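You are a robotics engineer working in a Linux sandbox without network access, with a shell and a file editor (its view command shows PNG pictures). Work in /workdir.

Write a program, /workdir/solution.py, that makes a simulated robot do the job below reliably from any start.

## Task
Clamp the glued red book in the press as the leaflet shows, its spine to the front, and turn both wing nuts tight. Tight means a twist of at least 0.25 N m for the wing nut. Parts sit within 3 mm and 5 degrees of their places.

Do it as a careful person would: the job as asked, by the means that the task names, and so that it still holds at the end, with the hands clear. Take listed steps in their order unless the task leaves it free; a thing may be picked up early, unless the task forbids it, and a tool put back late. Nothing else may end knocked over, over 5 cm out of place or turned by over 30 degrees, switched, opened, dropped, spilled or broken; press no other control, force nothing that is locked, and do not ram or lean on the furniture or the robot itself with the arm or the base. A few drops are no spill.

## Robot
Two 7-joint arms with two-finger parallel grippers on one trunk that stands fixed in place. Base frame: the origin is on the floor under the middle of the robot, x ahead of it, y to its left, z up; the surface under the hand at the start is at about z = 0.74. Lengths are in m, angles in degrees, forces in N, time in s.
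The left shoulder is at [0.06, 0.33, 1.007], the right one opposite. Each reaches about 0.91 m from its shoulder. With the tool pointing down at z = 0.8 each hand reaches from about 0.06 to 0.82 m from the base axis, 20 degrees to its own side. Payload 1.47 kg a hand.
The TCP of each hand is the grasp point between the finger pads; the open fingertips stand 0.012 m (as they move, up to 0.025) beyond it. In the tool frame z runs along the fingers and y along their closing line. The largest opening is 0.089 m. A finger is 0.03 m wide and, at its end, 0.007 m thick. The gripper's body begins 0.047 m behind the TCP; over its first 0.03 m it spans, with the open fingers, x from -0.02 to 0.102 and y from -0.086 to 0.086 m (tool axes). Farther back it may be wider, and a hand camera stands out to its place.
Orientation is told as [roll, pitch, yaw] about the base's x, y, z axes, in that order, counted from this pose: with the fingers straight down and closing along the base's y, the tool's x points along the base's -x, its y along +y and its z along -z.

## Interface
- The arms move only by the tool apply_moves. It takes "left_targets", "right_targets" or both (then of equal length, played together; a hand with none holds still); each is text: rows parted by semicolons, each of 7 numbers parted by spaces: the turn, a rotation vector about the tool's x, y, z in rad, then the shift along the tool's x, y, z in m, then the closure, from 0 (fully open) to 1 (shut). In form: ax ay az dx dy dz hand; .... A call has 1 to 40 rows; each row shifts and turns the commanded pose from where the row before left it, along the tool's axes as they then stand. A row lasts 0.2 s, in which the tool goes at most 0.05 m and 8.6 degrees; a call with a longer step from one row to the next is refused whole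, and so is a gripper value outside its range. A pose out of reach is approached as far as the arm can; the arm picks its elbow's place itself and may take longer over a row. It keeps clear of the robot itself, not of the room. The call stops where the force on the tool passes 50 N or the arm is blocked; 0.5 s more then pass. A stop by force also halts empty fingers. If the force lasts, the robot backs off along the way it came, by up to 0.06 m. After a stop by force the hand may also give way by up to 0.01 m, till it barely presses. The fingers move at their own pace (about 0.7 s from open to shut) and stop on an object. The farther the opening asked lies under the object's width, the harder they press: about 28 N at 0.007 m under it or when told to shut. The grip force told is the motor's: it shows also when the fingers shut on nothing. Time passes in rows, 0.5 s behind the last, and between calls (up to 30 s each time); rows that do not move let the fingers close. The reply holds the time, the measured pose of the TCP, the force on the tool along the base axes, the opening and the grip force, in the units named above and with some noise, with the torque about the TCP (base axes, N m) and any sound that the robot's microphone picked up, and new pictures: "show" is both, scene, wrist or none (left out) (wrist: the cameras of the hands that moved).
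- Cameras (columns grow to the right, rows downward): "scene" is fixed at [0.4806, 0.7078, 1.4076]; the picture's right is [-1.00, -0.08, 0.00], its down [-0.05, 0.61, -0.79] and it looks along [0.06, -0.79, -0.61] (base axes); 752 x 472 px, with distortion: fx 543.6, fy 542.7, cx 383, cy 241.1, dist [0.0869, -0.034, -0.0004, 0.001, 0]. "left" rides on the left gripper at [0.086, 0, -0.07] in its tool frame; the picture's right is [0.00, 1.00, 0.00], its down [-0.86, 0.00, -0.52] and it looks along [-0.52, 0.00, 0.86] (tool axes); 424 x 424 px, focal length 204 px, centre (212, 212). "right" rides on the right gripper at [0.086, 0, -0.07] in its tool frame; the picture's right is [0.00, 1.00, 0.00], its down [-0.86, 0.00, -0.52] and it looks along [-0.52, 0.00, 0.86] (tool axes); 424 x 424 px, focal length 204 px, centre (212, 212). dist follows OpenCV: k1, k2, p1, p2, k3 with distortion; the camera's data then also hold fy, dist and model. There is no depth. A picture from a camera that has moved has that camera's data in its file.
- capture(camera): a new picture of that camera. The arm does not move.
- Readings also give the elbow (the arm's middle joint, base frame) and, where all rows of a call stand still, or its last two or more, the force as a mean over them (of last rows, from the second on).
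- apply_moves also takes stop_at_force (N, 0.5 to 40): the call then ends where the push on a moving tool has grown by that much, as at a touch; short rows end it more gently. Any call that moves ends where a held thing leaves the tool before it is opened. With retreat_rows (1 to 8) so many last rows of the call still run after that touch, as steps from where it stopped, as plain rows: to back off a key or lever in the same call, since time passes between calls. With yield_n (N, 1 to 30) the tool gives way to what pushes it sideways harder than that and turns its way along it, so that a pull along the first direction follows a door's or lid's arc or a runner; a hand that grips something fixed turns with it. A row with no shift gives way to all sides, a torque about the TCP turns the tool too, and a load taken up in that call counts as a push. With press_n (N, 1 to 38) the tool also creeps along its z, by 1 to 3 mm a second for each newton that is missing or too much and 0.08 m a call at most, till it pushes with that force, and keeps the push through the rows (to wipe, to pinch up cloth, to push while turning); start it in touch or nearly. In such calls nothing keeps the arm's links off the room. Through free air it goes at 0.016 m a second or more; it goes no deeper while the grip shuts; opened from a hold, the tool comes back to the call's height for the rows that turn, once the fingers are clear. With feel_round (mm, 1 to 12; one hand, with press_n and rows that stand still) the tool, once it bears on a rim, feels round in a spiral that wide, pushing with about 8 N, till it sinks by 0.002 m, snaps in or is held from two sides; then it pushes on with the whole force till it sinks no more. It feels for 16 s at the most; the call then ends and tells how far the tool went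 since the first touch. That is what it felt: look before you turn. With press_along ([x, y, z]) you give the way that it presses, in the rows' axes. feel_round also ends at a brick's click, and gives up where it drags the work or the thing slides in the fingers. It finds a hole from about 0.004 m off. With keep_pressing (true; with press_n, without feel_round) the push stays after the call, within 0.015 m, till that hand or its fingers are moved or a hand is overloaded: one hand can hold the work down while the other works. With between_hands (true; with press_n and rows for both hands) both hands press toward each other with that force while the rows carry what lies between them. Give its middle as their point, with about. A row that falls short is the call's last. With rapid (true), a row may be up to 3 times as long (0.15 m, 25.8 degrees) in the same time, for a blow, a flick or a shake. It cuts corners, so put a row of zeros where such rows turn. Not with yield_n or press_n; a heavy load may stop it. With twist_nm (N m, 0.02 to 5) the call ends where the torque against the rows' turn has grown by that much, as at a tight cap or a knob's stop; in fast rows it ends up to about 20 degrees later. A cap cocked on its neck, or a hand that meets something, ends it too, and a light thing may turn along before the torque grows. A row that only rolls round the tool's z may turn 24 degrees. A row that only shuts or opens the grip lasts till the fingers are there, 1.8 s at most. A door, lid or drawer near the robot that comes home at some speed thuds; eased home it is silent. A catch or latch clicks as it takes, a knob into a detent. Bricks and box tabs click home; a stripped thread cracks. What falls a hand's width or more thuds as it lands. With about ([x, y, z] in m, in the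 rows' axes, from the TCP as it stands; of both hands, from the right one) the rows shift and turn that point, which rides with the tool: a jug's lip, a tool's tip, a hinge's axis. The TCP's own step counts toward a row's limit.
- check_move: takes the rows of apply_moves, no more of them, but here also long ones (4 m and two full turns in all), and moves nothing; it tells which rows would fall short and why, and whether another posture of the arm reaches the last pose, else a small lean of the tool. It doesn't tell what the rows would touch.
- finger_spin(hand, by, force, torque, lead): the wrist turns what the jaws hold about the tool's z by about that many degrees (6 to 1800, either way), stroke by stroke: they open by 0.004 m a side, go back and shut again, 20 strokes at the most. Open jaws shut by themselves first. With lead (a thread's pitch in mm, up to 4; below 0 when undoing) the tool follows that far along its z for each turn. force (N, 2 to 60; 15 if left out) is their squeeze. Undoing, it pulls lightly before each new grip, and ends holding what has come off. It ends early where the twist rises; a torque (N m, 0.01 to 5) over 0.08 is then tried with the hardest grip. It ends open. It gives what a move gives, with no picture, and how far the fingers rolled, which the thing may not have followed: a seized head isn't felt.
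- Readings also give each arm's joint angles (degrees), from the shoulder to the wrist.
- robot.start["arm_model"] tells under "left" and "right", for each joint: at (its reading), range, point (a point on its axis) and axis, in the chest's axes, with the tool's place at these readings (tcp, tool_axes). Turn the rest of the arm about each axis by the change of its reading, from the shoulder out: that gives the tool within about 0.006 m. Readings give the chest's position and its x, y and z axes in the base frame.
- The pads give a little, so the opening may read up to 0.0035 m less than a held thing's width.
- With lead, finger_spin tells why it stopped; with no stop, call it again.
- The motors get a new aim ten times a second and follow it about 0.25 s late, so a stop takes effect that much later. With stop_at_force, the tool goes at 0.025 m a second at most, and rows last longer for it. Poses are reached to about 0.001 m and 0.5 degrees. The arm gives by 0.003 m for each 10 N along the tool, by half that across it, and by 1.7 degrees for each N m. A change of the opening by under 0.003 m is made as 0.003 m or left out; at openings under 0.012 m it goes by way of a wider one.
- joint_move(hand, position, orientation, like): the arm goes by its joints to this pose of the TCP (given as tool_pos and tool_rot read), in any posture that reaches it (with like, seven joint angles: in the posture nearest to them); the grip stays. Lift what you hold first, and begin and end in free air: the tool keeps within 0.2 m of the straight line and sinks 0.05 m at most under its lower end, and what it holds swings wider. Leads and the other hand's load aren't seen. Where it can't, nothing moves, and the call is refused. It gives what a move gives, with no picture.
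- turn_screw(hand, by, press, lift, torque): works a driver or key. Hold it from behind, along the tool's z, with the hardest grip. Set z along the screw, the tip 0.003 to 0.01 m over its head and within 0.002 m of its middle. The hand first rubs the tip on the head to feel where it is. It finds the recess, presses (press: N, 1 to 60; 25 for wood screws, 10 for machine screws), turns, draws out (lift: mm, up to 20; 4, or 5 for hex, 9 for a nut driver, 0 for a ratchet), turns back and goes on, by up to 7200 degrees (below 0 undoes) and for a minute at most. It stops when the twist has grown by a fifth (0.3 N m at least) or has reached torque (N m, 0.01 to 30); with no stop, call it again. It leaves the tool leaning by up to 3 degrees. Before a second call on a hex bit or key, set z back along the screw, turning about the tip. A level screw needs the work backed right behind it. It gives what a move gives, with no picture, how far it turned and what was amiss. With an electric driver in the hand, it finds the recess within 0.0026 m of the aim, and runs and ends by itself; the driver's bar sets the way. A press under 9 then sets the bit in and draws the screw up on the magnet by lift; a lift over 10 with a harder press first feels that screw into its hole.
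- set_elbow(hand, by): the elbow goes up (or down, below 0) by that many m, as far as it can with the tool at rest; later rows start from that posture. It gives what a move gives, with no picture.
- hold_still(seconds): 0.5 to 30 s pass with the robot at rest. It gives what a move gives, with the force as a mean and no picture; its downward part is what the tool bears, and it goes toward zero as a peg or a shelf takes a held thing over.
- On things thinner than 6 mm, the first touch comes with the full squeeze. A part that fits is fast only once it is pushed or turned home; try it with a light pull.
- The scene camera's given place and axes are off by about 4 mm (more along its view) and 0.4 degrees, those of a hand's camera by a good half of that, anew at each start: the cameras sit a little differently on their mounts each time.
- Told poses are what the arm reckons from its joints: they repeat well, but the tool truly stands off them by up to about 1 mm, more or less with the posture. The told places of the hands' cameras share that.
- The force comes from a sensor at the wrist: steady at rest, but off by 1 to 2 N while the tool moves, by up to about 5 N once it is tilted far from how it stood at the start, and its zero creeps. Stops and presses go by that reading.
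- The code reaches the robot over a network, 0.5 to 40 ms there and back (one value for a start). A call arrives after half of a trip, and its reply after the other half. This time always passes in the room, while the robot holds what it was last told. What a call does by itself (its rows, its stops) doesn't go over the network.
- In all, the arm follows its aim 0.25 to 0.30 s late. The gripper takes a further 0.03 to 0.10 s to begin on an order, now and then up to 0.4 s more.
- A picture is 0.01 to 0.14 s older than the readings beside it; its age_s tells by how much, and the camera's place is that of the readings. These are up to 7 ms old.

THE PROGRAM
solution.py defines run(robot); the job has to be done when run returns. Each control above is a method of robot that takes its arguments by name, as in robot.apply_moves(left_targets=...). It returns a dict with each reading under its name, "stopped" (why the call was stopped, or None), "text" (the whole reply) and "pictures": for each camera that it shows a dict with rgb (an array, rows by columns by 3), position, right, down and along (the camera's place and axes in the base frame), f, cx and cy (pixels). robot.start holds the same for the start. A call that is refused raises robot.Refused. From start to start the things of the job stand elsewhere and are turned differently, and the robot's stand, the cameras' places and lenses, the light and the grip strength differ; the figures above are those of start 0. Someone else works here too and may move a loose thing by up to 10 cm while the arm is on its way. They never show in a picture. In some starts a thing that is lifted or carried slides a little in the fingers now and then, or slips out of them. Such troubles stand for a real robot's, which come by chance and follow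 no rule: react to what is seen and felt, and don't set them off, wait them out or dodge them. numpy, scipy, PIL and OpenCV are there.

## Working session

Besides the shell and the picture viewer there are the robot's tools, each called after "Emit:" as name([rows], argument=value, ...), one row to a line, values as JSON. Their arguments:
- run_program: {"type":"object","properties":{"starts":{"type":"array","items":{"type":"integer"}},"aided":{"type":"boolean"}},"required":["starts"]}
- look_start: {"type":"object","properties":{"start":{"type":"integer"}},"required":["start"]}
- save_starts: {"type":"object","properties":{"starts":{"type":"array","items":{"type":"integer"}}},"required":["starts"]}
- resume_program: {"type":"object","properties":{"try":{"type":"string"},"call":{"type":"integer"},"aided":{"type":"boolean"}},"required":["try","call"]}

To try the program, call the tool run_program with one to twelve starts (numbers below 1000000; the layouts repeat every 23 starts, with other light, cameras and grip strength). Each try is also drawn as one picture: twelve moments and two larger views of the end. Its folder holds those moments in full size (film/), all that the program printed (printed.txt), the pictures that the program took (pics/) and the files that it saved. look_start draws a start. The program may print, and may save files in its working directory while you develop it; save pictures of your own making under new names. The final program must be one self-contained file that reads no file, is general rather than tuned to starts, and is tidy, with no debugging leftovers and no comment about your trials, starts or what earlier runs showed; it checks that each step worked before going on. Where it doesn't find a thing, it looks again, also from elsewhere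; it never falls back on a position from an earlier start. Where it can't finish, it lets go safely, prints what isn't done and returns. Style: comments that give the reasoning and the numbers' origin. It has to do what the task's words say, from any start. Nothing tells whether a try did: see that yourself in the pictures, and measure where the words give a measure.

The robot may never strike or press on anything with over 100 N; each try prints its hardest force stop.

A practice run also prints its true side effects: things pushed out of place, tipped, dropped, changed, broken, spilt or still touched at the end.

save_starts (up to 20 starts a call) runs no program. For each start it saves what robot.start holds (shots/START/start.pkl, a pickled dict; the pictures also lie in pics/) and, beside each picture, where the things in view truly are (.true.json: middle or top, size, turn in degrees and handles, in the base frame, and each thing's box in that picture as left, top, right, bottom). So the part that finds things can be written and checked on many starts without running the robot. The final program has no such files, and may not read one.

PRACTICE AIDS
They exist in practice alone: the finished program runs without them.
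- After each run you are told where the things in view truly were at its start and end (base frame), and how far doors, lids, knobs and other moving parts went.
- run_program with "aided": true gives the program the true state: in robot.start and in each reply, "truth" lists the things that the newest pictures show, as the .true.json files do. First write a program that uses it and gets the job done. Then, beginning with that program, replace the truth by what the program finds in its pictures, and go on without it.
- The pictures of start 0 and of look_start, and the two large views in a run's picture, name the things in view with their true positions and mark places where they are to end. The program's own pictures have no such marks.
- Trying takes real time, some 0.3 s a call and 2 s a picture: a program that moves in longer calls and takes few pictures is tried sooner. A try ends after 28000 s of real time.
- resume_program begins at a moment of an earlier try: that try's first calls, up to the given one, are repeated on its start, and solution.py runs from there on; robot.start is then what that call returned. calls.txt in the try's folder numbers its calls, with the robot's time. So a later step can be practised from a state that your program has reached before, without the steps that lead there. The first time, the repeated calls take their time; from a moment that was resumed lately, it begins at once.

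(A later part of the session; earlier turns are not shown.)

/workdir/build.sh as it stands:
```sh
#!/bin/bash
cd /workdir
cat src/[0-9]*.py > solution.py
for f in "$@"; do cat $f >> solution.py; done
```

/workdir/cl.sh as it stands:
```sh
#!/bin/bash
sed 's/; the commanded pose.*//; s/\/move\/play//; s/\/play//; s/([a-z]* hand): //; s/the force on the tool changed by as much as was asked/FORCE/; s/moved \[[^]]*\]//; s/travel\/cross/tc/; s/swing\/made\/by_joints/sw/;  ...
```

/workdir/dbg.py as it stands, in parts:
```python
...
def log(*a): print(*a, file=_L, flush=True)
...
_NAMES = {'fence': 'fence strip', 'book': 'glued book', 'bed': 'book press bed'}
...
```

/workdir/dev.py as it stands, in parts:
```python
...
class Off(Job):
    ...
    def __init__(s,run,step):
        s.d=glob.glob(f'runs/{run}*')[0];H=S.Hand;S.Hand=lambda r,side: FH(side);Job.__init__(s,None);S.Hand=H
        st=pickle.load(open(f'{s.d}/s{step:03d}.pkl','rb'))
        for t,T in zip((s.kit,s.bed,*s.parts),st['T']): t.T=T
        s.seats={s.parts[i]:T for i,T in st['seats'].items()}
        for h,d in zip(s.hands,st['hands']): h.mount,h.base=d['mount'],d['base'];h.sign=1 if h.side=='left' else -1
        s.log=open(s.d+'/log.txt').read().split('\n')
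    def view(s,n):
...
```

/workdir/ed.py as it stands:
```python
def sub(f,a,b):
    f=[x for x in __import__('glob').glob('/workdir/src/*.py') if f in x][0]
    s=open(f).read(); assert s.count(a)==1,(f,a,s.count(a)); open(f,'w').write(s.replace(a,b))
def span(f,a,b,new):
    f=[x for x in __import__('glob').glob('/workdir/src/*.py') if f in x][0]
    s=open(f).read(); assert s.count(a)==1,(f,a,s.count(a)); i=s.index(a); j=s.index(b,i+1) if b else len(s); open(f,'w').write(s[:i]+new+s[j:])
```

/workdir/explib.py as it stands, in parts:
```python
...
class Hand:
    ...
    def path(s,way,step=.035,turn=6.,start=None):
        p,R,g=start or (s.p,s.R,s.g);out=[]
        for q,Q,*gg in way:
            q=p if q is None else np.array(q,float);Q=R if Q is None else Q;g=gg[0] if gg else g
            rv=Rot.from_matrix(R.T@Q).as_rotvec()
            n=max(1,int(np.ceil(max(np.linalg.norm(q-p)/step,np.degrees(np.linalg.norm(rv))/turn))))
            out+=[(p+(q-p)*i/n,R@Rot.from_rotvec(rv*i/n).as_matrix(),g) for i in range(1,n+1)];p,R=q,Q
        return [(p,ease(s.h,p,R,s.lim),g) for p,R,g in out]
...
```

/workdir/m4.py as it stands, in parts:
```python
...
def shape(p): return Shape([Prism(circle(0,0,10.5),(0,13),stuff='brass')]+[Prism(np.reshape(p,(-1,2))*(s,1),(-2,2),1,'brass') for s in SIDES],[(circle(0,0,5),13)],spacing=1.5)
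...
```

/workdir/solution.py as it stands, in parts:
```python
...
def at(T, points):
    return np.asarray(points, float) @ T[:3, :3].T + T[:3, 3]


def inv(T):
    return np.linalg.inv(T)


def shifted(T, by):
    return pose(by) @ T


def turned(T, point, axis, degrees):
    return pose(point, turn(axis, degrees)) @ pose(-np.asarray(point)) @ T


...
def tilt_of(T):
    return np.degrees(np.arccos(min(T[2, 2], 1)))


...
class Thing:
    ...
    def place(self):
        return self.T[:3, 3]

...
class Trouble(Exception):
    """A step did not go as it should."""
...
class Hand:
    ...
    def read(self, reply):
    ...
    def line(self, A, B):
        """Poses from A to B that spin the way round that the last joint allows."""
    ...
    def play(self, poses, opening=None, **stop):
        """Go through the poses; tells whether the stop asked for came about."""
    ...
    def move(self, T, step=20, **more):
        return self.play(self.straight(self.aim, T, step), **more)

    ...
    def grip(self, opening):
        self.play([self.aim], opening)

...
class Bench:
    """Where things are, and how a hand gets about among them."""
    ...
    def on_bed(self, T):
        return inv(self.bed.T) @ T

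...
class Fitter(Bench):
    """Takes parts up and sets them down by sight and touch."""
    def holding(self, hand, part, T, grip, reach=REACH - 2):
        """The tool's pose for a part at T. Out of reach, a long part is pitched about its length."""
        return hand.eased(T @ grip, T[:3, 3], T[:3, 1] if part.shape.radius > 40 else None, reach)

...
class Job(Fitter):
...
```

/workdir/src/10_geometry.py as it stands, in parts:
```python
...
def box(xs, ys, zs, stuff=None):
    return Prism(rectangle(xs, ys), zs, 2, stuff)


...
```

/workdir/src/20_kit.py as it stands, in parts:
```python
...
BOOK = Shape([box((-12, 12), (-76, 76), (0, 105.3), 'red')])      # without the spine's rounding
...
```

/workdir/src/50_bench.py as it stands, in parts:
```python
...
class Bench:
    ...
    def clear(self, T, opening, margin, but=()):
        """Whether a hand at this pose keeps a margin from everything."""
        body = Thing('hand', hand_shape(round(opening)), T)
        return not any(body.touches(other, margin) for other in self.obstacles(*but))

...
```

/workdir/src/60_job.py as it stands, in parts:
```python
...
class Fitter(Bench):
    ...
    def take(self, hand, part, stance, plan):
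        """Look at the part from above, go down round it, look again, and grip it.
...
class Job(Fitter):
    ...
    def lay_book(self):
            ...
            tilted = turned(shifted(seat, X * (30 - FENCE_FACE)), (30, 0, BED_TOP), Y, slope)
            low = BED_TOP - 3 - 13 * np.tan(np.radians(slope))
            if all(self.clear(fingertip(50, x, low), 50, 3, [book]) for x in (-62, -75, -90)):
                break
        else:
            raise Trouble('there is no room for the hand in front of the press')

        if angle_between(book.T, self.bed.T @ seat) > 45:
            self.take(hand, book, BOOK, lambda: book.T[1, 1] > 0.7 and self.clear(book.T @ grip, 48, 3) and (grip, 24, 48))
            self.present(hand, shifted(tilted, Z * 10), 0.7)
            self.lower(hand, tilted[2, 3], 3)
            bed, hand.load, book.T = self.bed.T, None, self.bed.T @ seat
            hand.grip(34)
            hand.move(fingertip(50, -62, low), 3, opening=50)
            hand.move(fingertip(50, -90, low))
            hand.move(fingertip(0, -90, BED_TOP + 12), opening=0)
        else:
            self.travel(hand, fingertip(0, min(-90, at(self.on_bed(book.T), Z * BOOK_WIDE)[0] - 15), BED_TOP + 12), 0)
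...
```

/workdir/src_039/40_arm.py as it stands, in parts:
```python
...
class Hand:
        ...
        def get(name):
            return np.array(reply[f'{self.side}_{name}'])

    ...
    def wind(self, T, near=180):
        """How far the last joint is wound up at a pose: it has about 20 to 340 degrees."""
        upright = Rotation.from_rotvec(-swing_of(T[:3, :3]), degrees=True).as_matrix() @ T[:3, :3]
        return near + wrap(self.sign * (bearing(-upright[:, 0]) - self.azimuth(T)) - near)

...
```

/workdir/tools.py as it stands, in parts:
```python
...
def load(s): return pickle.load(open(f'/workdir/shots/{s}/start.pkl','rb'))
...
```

View /workdir/v/s.png

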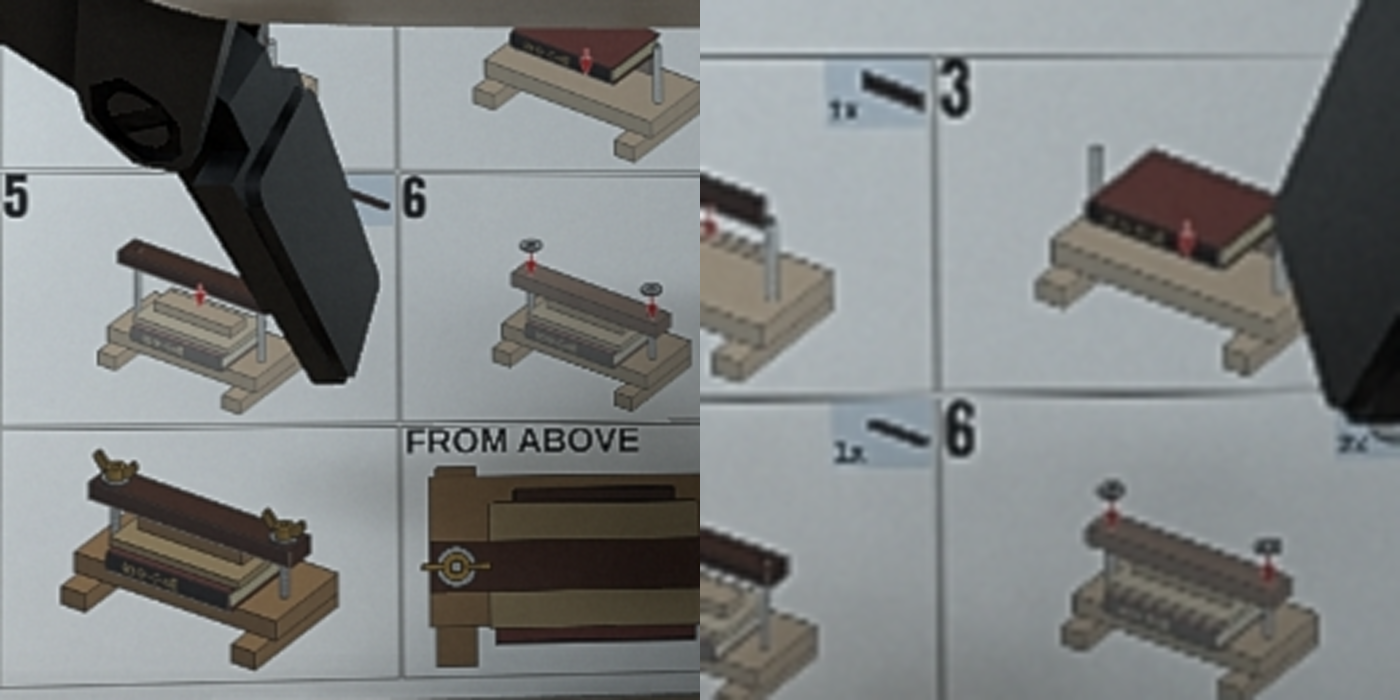

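```bash
cd /workdir; python3 - <<'E'
import cv2,glob,numpy as np,json
ims=[]
for s in range(23):
    f=glob.glob(f'shots/{s}/pics/*scene.png')[0]; t=json.load(open(f.replace('.png','.true.json')))
    t=t if isinstance(t,list) else t.get('things',t)
    b=[u for u in t if u['name']=='glued book'][0]; box=[v for k,v in b.items() if 'box' in k][0]
    im=cv2.imread(f)[max(0,int(box[1])):int(box[3]),max(0,int(box[0])):int(box[2])]
    ims.append(cv2.resize(im,(100,180)))
ims.append(ims[0]*0)
cv2.imwrite('v/s.png',np.vstack([np.hstack(ims[i:i+12]) for i in (0,12)]))
E
python3 - <<'E'
import sys; sys.path.insert(0,'/workdir')
from ed import *
sub('60_', """            self.take(hand, book, BOOK, lambda: book.T[1, 1] > 0.7 and self.clear(book.T @ grip, 48, 3) and (grip, 24, 48))
""", """            # Only this way round does the title end up on the left, as in the leaflet.
            self.take(hand, book, BOOK, lambda: self.clear(book.T @ grip, 48, 3) and
                      abs(hand.wind(book.T @ grip) - 180) < 150 and (grip, 24, 48))
""")
E
```

```text
(no output)
```

View /workdir/v/s.png

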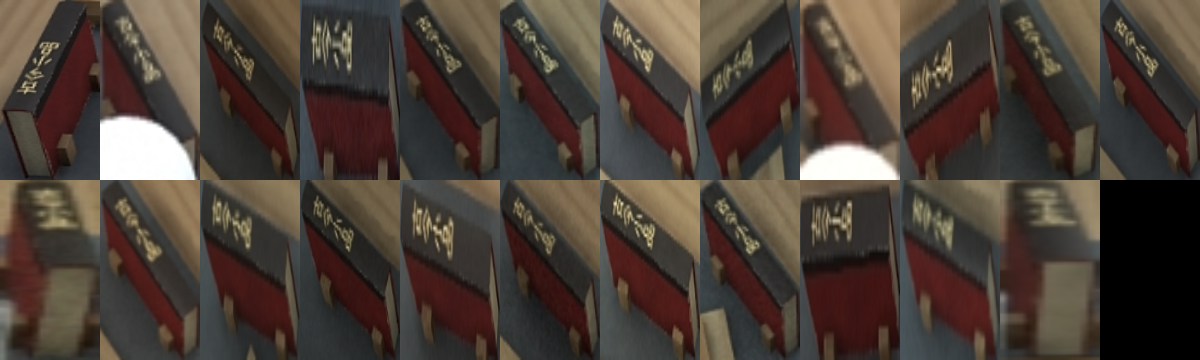

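```bash
cd /workdir; for r in runs/03[1269]_*; do grep -H -B2 "slipped out" $r/log.txt | grep -v "fit@" | sed 's/runs\///; s/\/log.txt//; s/ F\[.*q\[[^]]*\]//; s/; the commanded.*//; s/!!! TROUBLE.*arrive//; s/  */ /g; s/travel\/cross/tc/; s/\/move\/play//; s/swing\/made\/by_joints/sw/' | grep -v '^--' | cut -c1-130; done | awk '{print}' | head -70
```

```text
031_start0-120 180s work/lay_board/bring_long/take/grip/play l [-79.8 238.8 40.1] w36.0
031_start0-121 182s /bring_long/present/tc l [-79.7 239.9 163.6] w0.0 stopped in row 7 (left hand): the held thing left the tool
031_start0: the pressing board slipped out of the fingers
031_start7- 69 110s rk/lay_book/present/tc l [ 21.5 266.6 296. ] w24.1
031_start7- 70 112s work/lay_book/present/tc/swing l [ 78. 188.6 294.6] w0.0 heard: thud stopped (left hand): the held thing left 
031_start7: the book slipped out of the fingers
032_start102- 44 78s work/fit_fence/bring_long/take/grip/play l [-177.5 275.7 44.3] w7.9
032_start102- 45 79s /bring_long/present/tc l [-178.4 275.6 140.7] w0.0 stopped in row 6 (left hand): the held thing left the tool
032_start102: the fence slipped out of the fingers
032_start104- 64 102s work/lay_book/take/grip/play l [ 39. 268.6 116.9] w24.0
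032_start104- 65 103s rk/lay_book/present/tc l [ 39. 268.5 203.1] w0.0 stopped in row 5 (left hand): the held thing left the tool
032_start104: the book slipped out of the fingers
032_start110-106 175s work/lay_board/bring_long/take/grip/play l [-77.8 355. 42.3] w36.0
032_start110-107 177s /bring_long/present/tc l [-78.2 355.4 182.1] w0.0 stopped in row 8 (left hand): the held thing left the tool
032_start110: the pressing board slipped out of the fingers
032_start110-147 243s work/fit_bar/bring_long/take/grip/play r [ 29.9 -285. 31.1] w38.1
032_start110-148 246s /bring_long/present/tc r [ 29.3 -285.3 213.2] w0.0 heard: thud stopped in row 10 (right hand): the held thin
032_start110: the cross bar slipped out of the fingers
032_start121-196 290s work/start_nut/bring_round/take/grip/play r [-152.6 -405.8 30.3] w20.7
032_start121-197 292s bring_round/present/tc r [-152.5 -404.9 205.6] w0.0 heard: thud stopped in row 10 (right hand): the held thi
032_start121: the wing nut slipped out of the fingers
039_start201-133 216s work/lay_board/bring_long/take/grip/play l [-63. 323.8 42.4] w36.0
039_start201-134 219s /bring_long/present/tc l [-62.9 324.7 263.5] w15.3 heard: thud stopped in row 12 (left hand): the held thing
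039_start201: the pressing board slipped out of the fingers
039_start201-243 379s work/start_nut/bring_round/take/grip/play r [-135.2 -358.8 30.9] w20.9
039_start201-244 381s bring_round/present/tc r [-135.9 -358.7 100.1] w0.0 stopped in row 4 (right hand): the held thing left the t
039_start201: the wing nut slipped out of the fingers
039_start202- 98 155s /bring_long/present/tc l [-79.8 355.7 262.8] w35.9
039_start202- 99 156s /present/tc/sw l [-61.5 314. 253.1] w0.0 heard: thud stopped (left hand): the held thing left the tool
039_start202: the pressing board slipped out of the fingers
039_start203-203 305s bring_round/present/tc r [-158.4 -349.2 211.6] w20.9
039_start203-204 307s /present/tc/sw r [ -61.7 -262.9 232.9] w0.0 heard: thud stopped (right hand): the held thing left the tool
039_start203: the wing nut slipped out of the fingers
039_start203-220 329s work/start_nut/bring_round/take/grip/play r [-140.6 -224.4 30.1] w20.9
039_start203-221 331s bring_round/present/tc r [-140.2 -224.5 131. ] w0.0 stopped in row 6 (right hand): the held thing left the t
039_start203: the wing nut slipped out of the fingers
039_start204-203 311s work/start_nut/bring_round/take/grip/play r [-129.9 -321.5 31.3] w20.8
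039_start204-204 313s bring_round/present/tc r [-129.8 -321.4 145.8] w0.0 stopped in row 7 (right hand): the held thing left the t
039_start204: the wing nut slipped out of the fingers
039_start204-347 549s tand_nut/tc/sw r [-145.6 -272.6 208.4] w52.0
039_start204-348 550s start_nut/stand_nut/tc r [-145.7 -272.5 114.8] w8.4 heard: thud stopped in row 5 (right hand): the held thin
039_start204: the wing nut slipped out of the fingers
039_start204-383 604s work/start_nut/stand_nut/take/grip/play r [-198.8 -279.8 25.3] w49.2
039_start204-384 605s start_nut/stand_nut/tc r [-202. -279.6 64.8] w0.0 stopped in row 3 (right hand): the held thing left the too
039_start204: the wing nut slipped out of the fingers
039_start206- 44 72s work/fit_fence/bring_long/take/grip/play l [-195.1 328.8 44.2] w8.0
039_start206- 45 73s /bring_long/present/tc l [-196.1 328.1 114.9] w0.0 stopped in row 4 (left hand): the held thing left the tool
039_start206: the fence slipped out of the fingers
```

```bash
cd /workdir; cat >> dbg.py <<'E'
_find = Bench.find
def _f(s, *parts):
    def find(): _find(s, *parts)
    try: find()
    finally:
        for t in parts:
            tr = [u for u in _S['truth'] or [] if u['name'] == _NAMES.get(t.name, t.name)]
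            if t.T is None: log('    found NONE', t.name, [(np.array(u['centre']) * 1000 - s.kit.place, u['tilt']) for u in tr]); continue
            mid = at(t.T, t.shape.middle); u = min(tr, key=lambda u: np.linalg.norm(np.array(u['centre']) * 1000 - mid), default=None)
            log('    found', t.name, 'up' if t.shape is t.upright else 'fallen', (mid - s.kit.place).round(), 'tilt %.0f/%.0f' % (tilt_of(t.T), tilt_of(t.T @ t.shape.own)), f"err {mid - np.array(u['centre']) * 1000} true tilt {u['tilt']}" if u else '')
Bench.find = _f
E
cat > x_drop2.py <<'E'
# experiment: let parts fall on the way, then let the real recovery run
import random
_DROPS = {'fence': 3, 'book': 0, 'pressing board': 3, 'cross bar': 3, 'washer': 2, 'wing nut': 2}
_present = Fitter.present; _count = {}; _rnd = random.Random()
def _p(s, hand, seat, within):
    part = hand.load; _rnd.seed(int(s.kit.place[0] * 1e3) + _S['n'])
    if _count.get(part, 0) >= _DROPS[part.name]:
        def present(): return _present(s, hand, seat, within)
        return present()
    _count[part] = _count.get(part, 0) + 1
    goal = s.holding(hand, part, s.bed.T @ seat, inv(hand.hold))
    if _rnd.random() < 0.7:
        h = _rnd.uniform(40, 170); T = shifted(hand.aim, Z * h); hand.move(T)
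        hand.move(turned(T, T[:3, 3], np.array([_rnd.gauss(0, 1), _rnd.gauss(0, 1), 0]), _rnd.uniform(0, 14))); how = f'lift {h:.0f}'
    else:
        T = shifted(hand.aim, Z * 180); hand.move(T); way = hand.line(hand.aim, shifted(goal, Z * (T[2, 3] - goal[2, 3]))); k = int(len(way) * _rnd.uniform(0.1, 0.6)) + 1
        hand.play(way[:k]); how = f'swing {k}/{len(way)}'
    log('=== DROP', _S['n'], part.name, how, s.on_bed(part.T)[:3, 3])
    hand.load = part.T = None; hand.grip(hand.width + 20)
    raise Trouble('dropped on purpose')
Fitter.present = _p
_td2 = Job.to_do
Job.to_do = lambda s: [x for x in _td2(s) if 'run down' not in x[0] and 'tight' not in x[0]]
MISHAPS = 45
E
cat > ev.sh <<'E'
#!/bin/bash
# ev.sh RUN : the events of a run
for r in runs/$1*; do echo "## $r"; grep -E "TROUBLE|=== DROP|found|Error|=== STEP.*end|^cpu" $r/log.txt | grep -v "on purpose" | sed -E 's/!!! TROUBLE [a-z_\/]*\/([a-z_]+\/[a-z_]+) /!\1 /; s/ +/ /g; s/\. / /g; s/\.\]/]/g' | awk '!/^ found/ || !seen[$2 $3 $4 $5 $6 $7]++' | cut -c1-${W:-130}; done
E
chmod +x ev.sh; cp solution.py /tmp/keep.py; ./build.sh dbg.py x_drop2.py; python3 -c "import ast;ast.parse(open('solution.py').read())"
```

```text
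(no output)
```

Emit:
run_program(starts=[210,211,212], aided=true)

```text
start 210: the program ran to its end; ended at 1247 s after 754 calls; force stops 0; side effects: press washer on the floor; press bar was dropped, not set down; press pad was dropped, not set down; picture: runs/040_start210/film.png
truly, at the start (base frame, m): fence strip middle [0.508, 0.385, 0.765], turned -90.0 degrees; glued book middle [0.725, 0.385, 0.803], turned 0.0 degrees; pressing board middle [0.614, 0.414, 0.762], turned -103.0 degrees; cross bar middle [0.715, -0.165, 0.76], turned -90.0 degrees; washer middle [0.628, -0.105, 0.758], turned -90.0 degrees; washer middle [0.628, -0.205, 0.758], turned -90.0 degrees; wing nut middle [0.564, -0.171, 0.762], turned -125.0 degrees; wing nut middle [0.547, -0.3, 0.762], turned -153.0 degrees; press kit board middle [0.63, 0.115, 0.759], turned -90.0 degrees; book press bed middle [0.685, 0.115, 0.814], turned -90.0 degrees
truly, at the end (base frame, m): fence strip middle [0.739, 0.115, 0.799], turned -90.0 degrees; glued book middle [0.68, 0.115, 0.807], turned 143.0 degrees; pressing board middle [0.687, 0.115, 0.832], turned 90.0 degrees; cross bar middle [0.687, 0.114, 0.856], turned -90.0 degrees; washer middle [0.685, 0.219, 0.868], turned -66.0 degrees; wing nut middle [0.564, -0.171, 0.762], turned -125.0 degrees; wing nut middle [0.547, -0.3, 0.762], turned -153.0 degrees
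Mishap: dropped on purpose
Mishap: dropped on purpose
Mishap: the fence lay awkwardly and is set down anew
Mishap: dropped on purpose
Mishap: dropped on purpose
Mishap: dropped on purpose
Mishap: dropped on purpose
Mishap: the pressing board slipped out of the fingers
Mishap: dropped on purpose
Mishap: dropped on purpose
Mishap: dropped on purpose
Mishap: the cross bar slipped out of the fingers
Mishap: dropped on purpose
Mishap: the washer could not be gripped
Mishap: the washer slipped out of the fingers
Mishap: the washer lies where the hand cannot take it
Mishap: the washer lies where the hand cannot take it
Mishap: the washer lies where the hand cannot take it
Mishap: the washer lies where the hand cannot take it
Mishap: the washer lies where the hand cannot take it
Mishap: the washer lies where the hand cannot take it
Mishap: the washer lies where the hand cannot take it
Mishap: the washer lies where the hand cannot take it
Mishap: the washer lies where the hand cannot take it
Mishap: the washer lies where the hand cannot take it
Mishap: the washer lies where the hand cannot take it
Mishap: the washer lies where the hand cannot take it
Mishap: the washer lies where the hand cannot take it
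Mishap: the washer lies where the hand cannot take it
Mishap: the washer lies where the hand cannot take it
Mishap: the washer lies where the hand cannot take it
Mishap: the washer lies where the hand cannot take it
Mishap: the washer lies where the hand cannot take it
Mishap: the washer lies where the hand cannot take it
Mishap: the washer lies where the hand cannot take it
Mishap: the washer lies where the hand cannot take it
Mishap: the washer lies where the hand cannot take it
Mishap: the washer lies where the hand cannot take it
Mishap: the washer lies where the hand cannot take it
Mishap: the washer lies where the hand cannot take it
Mishap: the washer lies where the hand cannot take it
Mishap: the washer lies where the hand cannot take it
Mishap: the washer lies where the hand cannot take it
Mishap: the washer lies where the hand cannot take it
Mishap: the washer lies where the hand cannot take it
Not done: right washer on its rod, left wing nut on its rod, right wing nut on its rod

start 211: the program ran to its end; ended at 3225 s after 1662 calls; force stops 0; side effects: press fence on the floor; picture: runs/040_start211/film.png
truly, at the start (base frame, m): fence strip middle [0.508, 0.185, 0.765], turned -90.0 degrees; glued book middle [0.725, 0.185, 0.803], turned 0.0 degrees; pressing board middle [0.61, 0.224, 0.762], turned -96.0 degrees; cross bar middle [0.715, -0.365, 0.76], turned -90.0 degrees; washer middle [0.628, -0.305, 0.758], turned -90.0 degrees; washer middle [0.628, -0.405, 0.758], turned -90.0 degrees; wing nut middle [0.55, -0.335, 0.762], turned 171.0 degrees; wing nut middle [0.545, -0.405, 0.762], turned -90.0 degrees; book press bed middle [0.685, -0.085, 0.814], turned -90.0 degrees; press kit board middle [0.63,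 -0.085, 0.759], turned -90.0 degrees; book press leaflet middle [0.944, -0.26, 0.873], turned -93.0 degrees
truly, at the end (base frame, m): fence strip middle [0.238, -0.012, 0.004], turned 125.0 degrees; glued book middle [0.725, 0.185, 0.803], turned 0.0 degrees; pressing board middle [0.61, 0.224, 0.762], turned -96.0 degrees; cross bar middle [0.715, -0.365, 0.76], turned -90.0 degrees; washer middle [0.628, -0.305, 0.758], turned -90.0 degrees; washer middle [0.628, -0.405, 0.758], turned -90.0 degrees; wing nut middle [0.55, -0.335, 0.762], turned 171.0 degrees; wing nut middle [0.545, -0.405, 0.762], turned -90.0 degrees
Mishap: dropped on purpose
Mishap: the fence could not be gripped
Mishap: dropped on purpose
Mishap: the fence is nowhere to be seen
Mishap: the cross bar is nowhere to be seen
Mishap: the cross bar is nowhere to be seen
Mishap: the cross bar is nowhere to be seen
Mishap: the cross bar is nowhere to be seen
Mishap: the cross bar is nowhere to be seen
Mishap: the cross bar is nowhere to be seen
Mishap: the cross bar is nowhere to be seen
Mishap: the cross bar is nowhere to be seen
Mishap: the cross bar is nowhere to be seen
Mishap: the cross bar is nowhere to be seen
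Mishap: the cross bar is nowhere to be seen
Mishap: the cross bar is nowhere to be seen
Mishap: the cross bar is nowhere to be seen
Mishap: the cross bar is nowhere to be seen
Mishap: the cross bar is nowhere to be seen
Mishap: the cross bar is nowhere to be seen
Mishap: the cross bar is nowhere to be seen
Mishap: the cross bar is nowhere to be seen
Mishap: the fence lies where the hand cannot take it
Mishap: the fence lies where the hand cannot take it
Mishap: the fence lies where the hand cannot take it
Mishap: the fence lies where the hand cannot take it
Mishap: the fence lies where the hand cannot take it
Mishap: the fence lies where the hand cannot take it
Mishap: the fence lies where the hand cannot take it
Mishap: the fence lies where the hand cannot take it
Mishap: the fence lies where the hand cannot take it
Mishap: the fence lies where the hand cannot take it
Mishap: the fence lies where the hand cannot take it
Mishap: the fence lies where the hand cannot take it
Mishap: the fence lies where the hand cannot take it
Mishap: the fence lies where the hand cannot take it
Mishap: the fence lies where the hand cannot take it
Mishap: the fence lies where the hand cannot take it
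Mishap: the fence lies where the hand cannot take it
Mishap: the fence lies where the hand cannot take it
Mishap: the fence lies where the hand cannot take it
Mishap: the fence lies where the hand cannot take it
Mishap: the fence lies where the hand cannot take it
Mishap: the fence lies where the hand cannot take it
Mishap: the fence lies where the hand cannot take it
Not done: fence in its slot, book on the bed, pressing board on the book, cross bar on the rods, left washer on its rod, right washer on its rod, left wing nut on its rod, right wing nut on its rod

start 212: the program ran to its end; ended at 5281 s after 2870 calls; force stops 0; side effects: press fence on the floor; picture: runs/040_start212/film.png
truly, at the start (base frame, m): fence strip middle [0.448, 0.292, 0.744], turned -75.0 degrees; glued book middle [0.725, 0.385, 0.803], turned 0.0 degrees; pressing board middle [0.59, 0.483, 0.762], turned 98.0 degrees; cross bar middle [0.715, -0.165, 0.76], turned -90.0 degrees; washer middle [0.628, -0.105, 0.758], turned -90.0 degrees; washer middle [0.628, -0.205, 0.758], turned -90.0 degrees; wing nut middle [0.538, -0.061, 0.762], turned 162.0 degrees; wing nut middle [0.543, -0.28, 0.762], turned -154.0 degrees; press kit board middle [0.63, 0.115, 0.759], turned -90.0 degrees; book press bed middle [0.685, 0.115, 0.814], turned -90.0 degrees
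truly, at the end (base frame, m): glued book middle [0.725, 0.385, 0.803], turned 0.0 degrees; pressing board middle [0.59, 0.483, 0.762], turned 98.0 degrees; cross bar middle [0.715, -0.165, 0.76], turned -90.0 degrees; washer middle [0.628, -0.105, 0.758], turned -90.0 degrees; washer middle [0.628, -0.205, 0.758], turned -90.0 degrees; wing nut middle [0.538, -0.061, 0.762], turned 162.0 degrees; wing nut middle [0.543, -0.28, 0.762], turned -154.0 degrees
Mishap: dropped on purpose
Mishap: the fence is nowhere to be seen
Mishap: the cross bar is nowhere to be seen
Mishap: the cross bar is nowhere to be seen
Mishap: the cross bar is nowhere to be seen
Mishap: the cross bar is nowhere to be seen
Mishap: the cross bar is nowhere to be seen
Mishap: the cross bar is nowhere to be seen
Mishap: the cross bar is nowhere to be seen
Mishap: the cross bar is nowhere to be seen
Mishap: the cross bar is nowhere to be seen
Mishap: the cross bar is nowhere to be seen
Mishap: the cross bar is nowhere to be seen
Mishap: the cross bar is nowhere to be seen
Mishap: the cross bar is nowhere to be seen
Mishap: the cross bar is nowhere to be seen
Mishap: the cross bar is nowhere to be seen
Mishap: the cross bar is nowhere to be seen
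Mishap: the cross bar is nowhere to be seen
Mishap: the cross bar is nowhere to be seen
Mishap: the cross bar is nowhere to be seen
Mishap: the cross bar is nowhere to be seen
Mishap: the cross bar is nowhere to be seen
Mishap: the cross bar is nowhere to be seen
Mishap: the cross bar is nowhere to be seen
Mishap: the cross bar is nowhere to be seen
Mishap: the cross bar is nowhere to be seen
Mishap: the cross bar is nowhere to be seen
Mishap: the cross bar is nowhere to be seen
Mishap: the cross bar is nowhere to be seen
Mishap: the fence lies where the hand cannot take it
Mishap: the cross bar is nowhere to be seen
Mishap: the cross bar is nowhere to be seen
Mishap: the cross bar is nowhere to be seen
Mishap: the cross bar is nowhere to be seen
Mishap: the cross bar is nowhere to be seen
Mishap: the cross bar is nowhere to be seen
Mishap: the cross bar is nowhere to be seen
Mishap: the fence lies where the hand cannot take it
Mishap: the fence is nowhere to be seen
Mishap: the cross bar is nowhere to be seen
Mishap: the cross bar is nowhere to be seen
Mishap: the fence is nowhere to be seen
Mishap: the cross bar is nowhere to be seen
Mishap: the cross bar is nowhere to be seen
Not done: fence in its slot, book on the bed, pressing board on the book, cross bar on the rods, left washer on its rod, right washer on its rod, left wing nut on its rod, right wing nut on its rod
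```

```bash
cd /workdir; cp src_039/*.py /tmp/ 2>/dev/null; ./ev.sh 040_start210 | grep -v "found.* up .*tilt 0/0" | uniq | head -40;  ./ev.sh 040_start211 | grep -v "found.* up .*tilt 0/0" | uniq | head -14; ./ev.sh 040_start212 | grep -v "found.* up .*tilt 0/0" | uniq | head -10
```

```text
## runs/040_start210
=== DROP 47 fence lift 106 [-176.4 267.2 105.1]
 found book up [ 42 269 53] tilt 3/3 err [ 1.8 -2.3 -0.8] true tilt 90
=== DROP 69 fence lift 80 [-171.9 274.5 81.9]
 found fence fallen [-172 271 25] tilt 91/177 err [-0.6 -2.6 -0.9] true tilt 0
!bring_long/take the fence lay awkwardly and is set down anew
=== DROP 115 fence lift 149 [-141.3 125 148.5]
=== DROP 185 pressing board swing 10/33 [-60 208.1 180.2]
 found pressing board up [-75 183 17] tilt 3/3 err [-1.1 -1.8 0.8] true tilt 3
=== DROP 254 pressing board lift 122 [-83.6 186 123.9]
=== DROP 276 pressing board lift 143 [-85.5 196.5 143.7]
!play/arrive the pressing board slipped out of the fingers
=== DROP 339 cross bar lift 106 [ 28.7 -280.2 104.9]
=== DROP 362 cross bar lift 149 [ 24.3 -273.7 150.5]
=== DROP 384 cross bar lift 119 [ 18.3 -266.1 120.6]
!play/arrive the cross bar slipped out of the fingers
=== DROP 447 washer swing 7/14 [ -41.9 -120.6 188.4]
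!bring_round/take the washer could not be gripped
!play/arrive the washer slipped out of the fingers
!take/any_grip the washer lies where the hand cannot take it
 found washer up [-180 241 0] tilt 10/10 err [-180.3 135.5 -118.5] true tilt 0
!take/any_grip the washer lies where the hand cannot take it
cpu 253.993646062
## runs/040_start211
=== DROP 48 fence lift 48 [-175.3 271.2 47.4]
 found fence up [-212 271 0] tilt 60/60 err [ 0.1 0.2 -1.5] true tilt 115
 found fence up [-212 271 1] tilt 60/60 err [ 0.3 0.1 -0.9] true tilt 115
!take/take the fence could not be gripped
 found fence fallen [-245 270 -5] tilt 0/90 err [ 0.4 0.2 -1 ] true tilt 90
=== DROP 124 fence swing 11/37 [-194.6 185.6 171.6]
!find/find the fence is nowhere to be seen
 found NONE fence [(array([-448.2, 73.7, -744 ]), 90)]
 found fence fallen [ 40 -221 5] tilt 21/71 err [ 488.4 -294.7 749 ] true tilt 90
!find/find the cross bar is nowhere to be seen
 found NONE cross bar [(array([ 28.8, -279.3, 12 ]), 0)]
 found fence fallen [ 38 -218 9] tilt 10/81 err [ 486.1 -291.3 752.7] true tilt 90
!find/find the cross bar is nowhere to be seen
## runs/040_start212
=== DROP 49 fence lift 49 [-235.1 179.1 38.3]
!find/find the fence is nowhere to be seen
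 found NONE fence [(array([ 149 , 318.7, -744.2]), 90)]
 found fence fallen [ 37 -203 9] tilt 18/82 err [-112 -522.1 753.7] true tilt 90
!find/find the cross bar is nowhere to be seen
 found NONE cross bar [(array([ 31 , -280.3, 11.8]), 0)]
 found fence fallen [ 40 -219 6] tilt 11/81 err [-109.5 -538.1 749.9] true tilt 90
!find/find the cross bar is nowhere to be seen
 found fence fallen [ 39 -222 6] tilt 14/80 err [-109.7 -540.5 750.3] true tilt 90
```

```bash
cd /workdir
sed -n '/=== DROP 447/,$p' runs/040_start210/log.txt | ./cl.sh | grep -v "look_from\|found.*tilt 0/0" | sed 's/q\[.*\]//' | head -60
```

```text
=== DROP 447 washer swing 7/14 [ -41.9 -120.6 188.4]
448 728s work/fit_washer/grip r [ -44.9 -121.5 210.7] w49.2 F[-0.5 0.8 -1.4] Tz-0.07  heard: thud
!!! TROUBLE work/fit_washer/bring_round dropped on purpose
450 730s work/back_off/grip r [ -45. -121.4 210.8] w61.2 F[-0.6 0.9 -1.5] Tz-0.08 
451 731s work/back_off r [ -62.9 -130. 234.4] w61.2 F[-0.8 0.9 -1.7] Tz-0.08 
=== STEP 451 left washer on its rod
452 733s ook_from/tc/sw r [-149.9 -290.5 207.2] w61.2 F[ 0. 0.7 -0.8] Tz-0.02 
456 739s ook_from/tc/sw r [-110. -380.2 205. ] w88.7 F[-0.7 0.3 -1. ] Tz-0.03 
=== STEP 458 left washer on its rod
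459 746s und/take/tc/sw r [-117.6 -146.3 202.6] w88.7 F[-0.5 0.6 -1.4] Tz-0.04 
460 748s er/take/tc r [-117.4 -146.2 89.3] w54.0 F[-0.5 0.8 -1. ] Tz-0.08 
 fit@462 round/take/stayed/follow washer share 0.92 onbed [-114.1 -144.8 -0.4 0. -0.1 -60.3] est-true [-0.9 -1.3 0.3] tilt 0 yaw -60.0
463 752s work/fit_washer/take r [-116.7 -147.3 29.8] w54.0 F[-0.9 0.6 -1.5] Tz-0.07 
 fit@465 round/take/stayed/follow washer share 0.94 onbed [-114.1 -144.8 -0.3 0. -0.1 -60.5] est-true [-0.9 -1.3 0.4] tilt 0 yaw -60.0
466 754s work/fit_washer/take/grip r [-116.5 -147.3 29.7] w38.0 F[-0.9 0.7 -1.4] Tz-0.07 
467 755s fit_washer/take/feel r [-116.7 -147.4 28.1] w38.0 F[-0.7 0.8 -1.1] Tz-0.07  stopped in row 3 FORCE
468 756s work/fit_washer/take/grip r [-116.3 -147.4 30.1] w0.0 F[-0.9 -0.2 2.2] Tz-0.06 
469 757s work/fit_washer/take/grip r [-116.6 -147.5 28. ] w54.3 F[-0.4 0.7 -1.5] Tz-0.06 
470 760s er/take/tc r [-117.2 -146.8 207. ] w54.3 F[-0.6 1. -1.8] Tz-0.09 
471 761s und/take/tc/sw r [-117.3 -146.7 207.3] w54.3 F[-0.4 0.4 -1.6] Tz-0.05 
472 762s er/take/tc r [-117. -147.5 89.5] w54.3 F[-0.9 0.7 -1.5] Tz-0.08 
 fit@474 round/take/stayed/follow washer share 0.94 onbed [-109.6 -145.3 -0.3 0. -0.1 -60.5] est-true [-0.4 -1.8 0.4] tilt 0 yaw -61.0
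475 767s work/fit_washer/take r [-112.3 -147.4 29.2] w54.3 F[-0.7 0.7 -1.3] Tz-0.06 
 fit@477 round/take/stayed/follow washer share 0.94 onbed [-109.5 -145. -0.3 0. -0.1 -60.4] est-true [-0.3 -1.5 0.5] tilt 0 yaw -61.0
478 769s work/fit_washer/take/grip r [-112.5 -147.1 29.5] w37.6 F[-0.4 0.8 -1.2] Tz-0.06 
479 770s fit_washer/take/feel r [-112.9 -147.4 27.9] w37.6 F[-0.7 0.7 -1.2] Tz-0.06  stopped in row 3 FORCE
480 771s work/fit_washer/take/grip r [-112.2 -147.8 30.1] w0.0 F[-0.9 -0.2 2.6] Tz-0.06 
481 772s work/fit_washer/take/grip r [-112.1 -148. 29.7] w53.6 F[-0.5 0.7 -1.2] Tz-0.06 
482 775s er/take/tc r [-112.8 -148.4 207.5] w53.6 F[-0.6 0.8 -1.5] Tz-0.08 
483 776s und/take/tc/sw r [-112.7 -147. 207.5] w53.6 F[-0.7 0.6 -1.3] Tz-0.06 
484 778s er/take/tc r [-112.9 -147. 89.4] w53.6 F[-0.8 0.4 -1.6] Tz-0.03 
 fit@486 round/take/stayed/follow washer share 0.94 onbed [-105.1 -144.4 -0.2 0. -0.1 -60.4] est-true [-0.9 -0.9 0.5] tilt 0 yaw -63.0
487 782s work/fit_washer/take r [-108.6 -146.6 30. ] w53.6 F[-0.7 1. -1.2] Tz-0.10 
 fit@489 round/take/stayed/follow washer share 0.94 onbed [-104.9 -144.5 -0.2 0. -0.1 -60.7] est-true [-0.7 -1. 0.5] tilt 0 yaw -63.0
490 784s work/fit_washer/take/grip r [-108.7 -146.7 30.1] w37.6 F[-0.7 0.9 -1.3] Tz-0.09 
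491 785s fit_washer/take/feel r [-108.8 -146.5 28. ] w37.6 F[-0.8 0.8 -1.1] Tz-0.07  stopped in row 2 FORCE
492 786s work/fit_washer/take/grip r [-108.2 -147.1 30.4] w0.0 F[-1.2 -0.8 3. ] Tz-0.09 
493 788s work/fit_washer/take/grip r [-107.9 -147.2 30.2] w54.3 F[-0.7 0.9 -1.4] Tz-0.08 
494 791s er/take/tc r [-108.9 -147.1 207.3] w54.3 F[-0.5 0.6 -1.2] Tz-0.07 
495 792s und/take/tc/sw r [-107.8 -146.9 207.9] w54.3 F[-0.6 0.6 -1.4] Tz-0.05 
496 794s er/take/tc r [-108.4 -146.7 89.5] w54.3 F[-0.6 0.7 -1.4] Tz-0.06 
 fit@498 round/take/stayed/follow washer share 0.94 onbed [-100.7 -142.9 -0.2 0. -0.1 -60.7] est-true [-0.5 -1.4 0.5] tilt 0 yaw -61.0
499 798s work/fit_washer/take r [-103.4 -145.4 28.8] w54.3 F[-0.6 0.8 -1.2] Tz-0.09 
 fit@501 round/take/stayed/follow washer share 0.92 onbed [-100.6 -143. -0.1 0. -0.1 -60.7] est-true [-0.4 -1.5 0.6] tilt 0 yaw -61.0
502 800s work/fit_washer/take/grip r [-102.9 -145.9 28.7] w38.4 F[-0.7 0.7 -1.2] Tz-0.07 
503 801s fit_washer/take/feel r [-103.2 -145.8 28.1] w38.4 F[-0.7 0.6 -1.4] Tz-0.06  stopped in row 2 FORCE
504 802s work/fit_washer/take/grip r [-102.3 -146. 30.1] w0.0 F[-0.3 0.1 2.3] Tz-0.07 
505 803s work/fit_washer/take/grip r [-103. -145.9 27.6] w53.6 F[-0.6 0.5 -1.4] Tz-0.05 
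506 806s er/take/tc r [-103.9 -145.7 207.3] w53.6 F[-0.6 1. -1.6] Tz-0.09 
507 808s und/take/tc/sw r [-103.9 -145.5 207.3] w53.6 F[-0.7 1. -1. ] Tz-0.08 
508 810s er/take/tc r [-104.1 -145.3 89.5] w53.6 F[-0.8 0.4 -1.2] Tz-0.06 
 fit@510 round/take/stayed/follow washer share 0.94 onbed [ -96.4 -143.8 -0.1 0. -0.1 -60.7] est-true [-1.2 -1.3 0.6] tilt 0 yaw -64.0
511 814s work/fit_washer/take r [ -99.7 -146.5 28.5] w53.6 F[-0.7 0.7 -1.1] Tz-0.06 
 fit@513 round/take/stayed/follow washer share 0.94 onbed [ -96.2 -143.7 -0. 0. -0.1 -60.6] est-true [-0.9 -1.2 0.6] tilt 0 yaw -64.0
514 816s work/fit_washer/take/grip r [ -99.8 -146.5 28.7] w37.6 F[-0.7 0.6 -1.1] Tz-0.05 
515 817s fit_washer/take/feel r [-100. -146.2 27.9] w37.6 F[-0.7 0.7 -0.9] Tz-0.06  stopped in row 2 FORCE
516 818s work/fit_washer/take/grip r [-100.4 -145.9 30.6] w0.0 F[-2.6 0.1 3.3] Tz-0.06 
517 820s work/fit_washer/take/grip r [-100.4 -145.9 29.7] w54.3 F[-0.9 0.9 -1.3] Tz-0.11 
!!! TROUBLE work/fit_washer/take the washer could not be gripped
519 822s work/back_off/grip r [-100.3 -145.9 29.9] w66.3 F[-0.8 0.9 -1.4] Tz-0.11 
```

```bash
cd /workdir; sed -n '/=== DROP 48/,/could not be/p' runs/040_start211/log.txt | ./cl.sh | grep -v "look_from\|found.*tilt 0/0" | sed 's/q\[.*\]//' | head -50
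```

```text
=== DROP 48 fence lift 48 [-175.3 271.2 47.4]
 49 77s work/fit_fence/grip l [-178. 277.3 94.8] w27.9 F[0.5 2.4 1.5] Tz-0.07 
!!! TROUBLE work/fit_fence/bring_long dropped on purpose
 51 79s work/back_off/grip l [-178. 277.3 94.7] w40.1 F[0.5 2.4 1.4] Tz-0.06 
 52 81s work/back_off l [-178.7 294.8 119.2] w40.1 F[0.6 2.6 1.3] Tz-0.08 
=== STEP 52 fence in its slot
 54 86s ook_from/tc/sw l [-150.3 290.3 212.7] w40.1 F[-0.6 1.5 0.4] Tz-0.10 
 58 92s ook_from/tc/sw l [-109.8 380.3 207.3] w88.7 F[0.3 1.8 1.2] Tz-0.03 
 found fence up [-212. 271. 0.] tilt 60/60 err [ 0.1 0.2 -1.5] true tilt 115
=== STEP 60 fence in its slot
 61 101s ake/take/tc/sw l [-201.3 271. 200.2] w88.7 F[0.1 0.1 0. ] Tz0.00 
 62 103s ring_long/take/take/tc l [-200.9 270.8 95.3] w14.4 F[0. 0. 0.2] Tz0.00 
 fit@64 /take/take/stayed/follow fence share 0.91 onbed [-224.7 269.1 -5.8 -1.3 57.6 -0.5] est-true [ 1.3 -1. 1.1] tilt 115 yaw -90.0
 65 107s k/fit_fence/take/take l [-201.5 269.6 38.8] w14.4 F[0. 0. 0.4] Tz0.01 
 fit@67 /take/take/stayed/follow fence share 0.67 onbed [-225.6 270. -7. 0.1 62.9 0.2] est-true [ 1.1 -0.4 -1.3] tilt 115 yaw -90.0
 69 114s ook_from/tc/sw l [-150.5 289.9 212.6] w14.4 F[-0.6 1.4 0.4] Tz-0.09 
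 73 119s ook_from/tc/sw l [-110.1 380.1 207.1] w88.7 F[0.2 1.7 1.2] Tz-0.02 
 found fence up [-212. 271. 1.] tilt 60/60 err [ 0.3 0.1 -0.9] true tilt 115
 76 123s ake/take/tc/sw l [-201.2 270.6 200.3] w88.7 F[0.1 0. 0.1] Tz0.00 
 77 125s ring_long/take/take/tc l [-201.5 271. 96.6] w13.7 F[ 0.1 -0.1 0. ] Tz0.00 
 fit@79 /take/take/stayed/follow fence share 0.93 onbed [-226.4 271.1 -9. 3.2 71.5 2.6] est-true [ 1.2 0.4 -5.5] tilt 115 yaw -90.0
 80 128s ring_long/take/take/tc l [-200.8 271.4 208.1] w13.7 F[ 0.3 -0.3 0.3] Tz0.00 
 81 129s ake/take/tc/sw l [-197.6 271.5 208. ] w13.7 F[-0.1 -0.1 0.1] Tz0.00 
 82 130s ring_long/take/take/tc l [-197.7 271.1 91.7] w13.7 F[ 0.1 -0.1 0.2] Tz-0.01 
 fit@84 /take/take/stayed/follow fence share 0.92 onbed [-227.1 271.1 -9.1 5.1 72.6 3.6] est-true [ 0.6 0.2 -6. ] tilt 115 yaw -90.0
 85 135s k/fit_fence/take/take l [-196.5 269.7 34.3] w13.7 F[0.3 0.4 5.4] Tz-0.01 
 fit@87 /take/take/stayed/follow fence share 0.83 onbed [-226.9 270.4 -4. 0.3 74.3 0.4] est-true [ 1. 0. -3.3] tilt 101 yaw -90.0
 88 138s ring_long/take/take/tc l [-197.8 270.6 208.6] w13.7 F[ 0.2 -0.3 0. ] Tz0.01 
 89 139s ake/take/tc/sw l [-212.3 270.8 208.8] w13.7 F[ 0.1 -0.1 0.1] Tz0.00 
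 90 141s ring_long/take/take/tc l [-212.1 270.5 87.2] w46.7 F[0.3 0.1 0.3] Tz0.01 
 fit@92 /take/take/stayed/follow fence share 0.83 onbed [-225.8 270.1 -6.6 0.8 69.1 0.8] est-true [ 1.7 -0.4 -2.6] tilt 115 yaw -90.0
 93 145s k/fit_fence/take/take l [-213.2 269.7 26.1] w46.7 F[0. 0. 0.3] Tz0.01 
 fit@95 /take/take/stayed/follow fence share 0.79 onbed [-225.4 269.8 -6.2 0.2 64.4 0.3] est-true [ 1.5 -0.6 -1. ] tilt 115 yaw -90.0
 96 148s fit_fence/take/take/settle l [-216.1 269.7 26.5] w46.7 F[0. 0.4 0.3] Tz-0.01 
 97 149s k/fit_fence/take/take/grip l [-215.4 269.9 25.9] w0.0 F[-0.1 0.5 0.1] Tz-0.02 
 98 150s k/fit_fence/take/take/grip l [-214.7 269.6 27.6] w47.7 F[0. 0.2 3.1] Tz-0.01 
 99 153s ring_long/take/take/tc l [-216.1 270.3 211.2] w47.1 F[-0.2 0.6 0.3] Tz-0.01 
100 154s ake/take/tc/sw l [-198.7 270.3 211.1] w47.7 F[-0.1 -0.2 0.1] Tz-0.01 
101 156s ring_long/take/take/tc l [-199.1 270.4 96.5] w14.4 F[0.2 0. 0.3] Tz-0.01 
 fit@103 /take/take/stayed/follow fence share 0.38 onbed [-225. 270.5 -7.3 -6.2 59.8 -2.9] est-true [34.4 2.2 5. ] tilt 90 yaw -91.0
!!! TROUBLE work/fit_fence/take/take the fence could not be gripped
```

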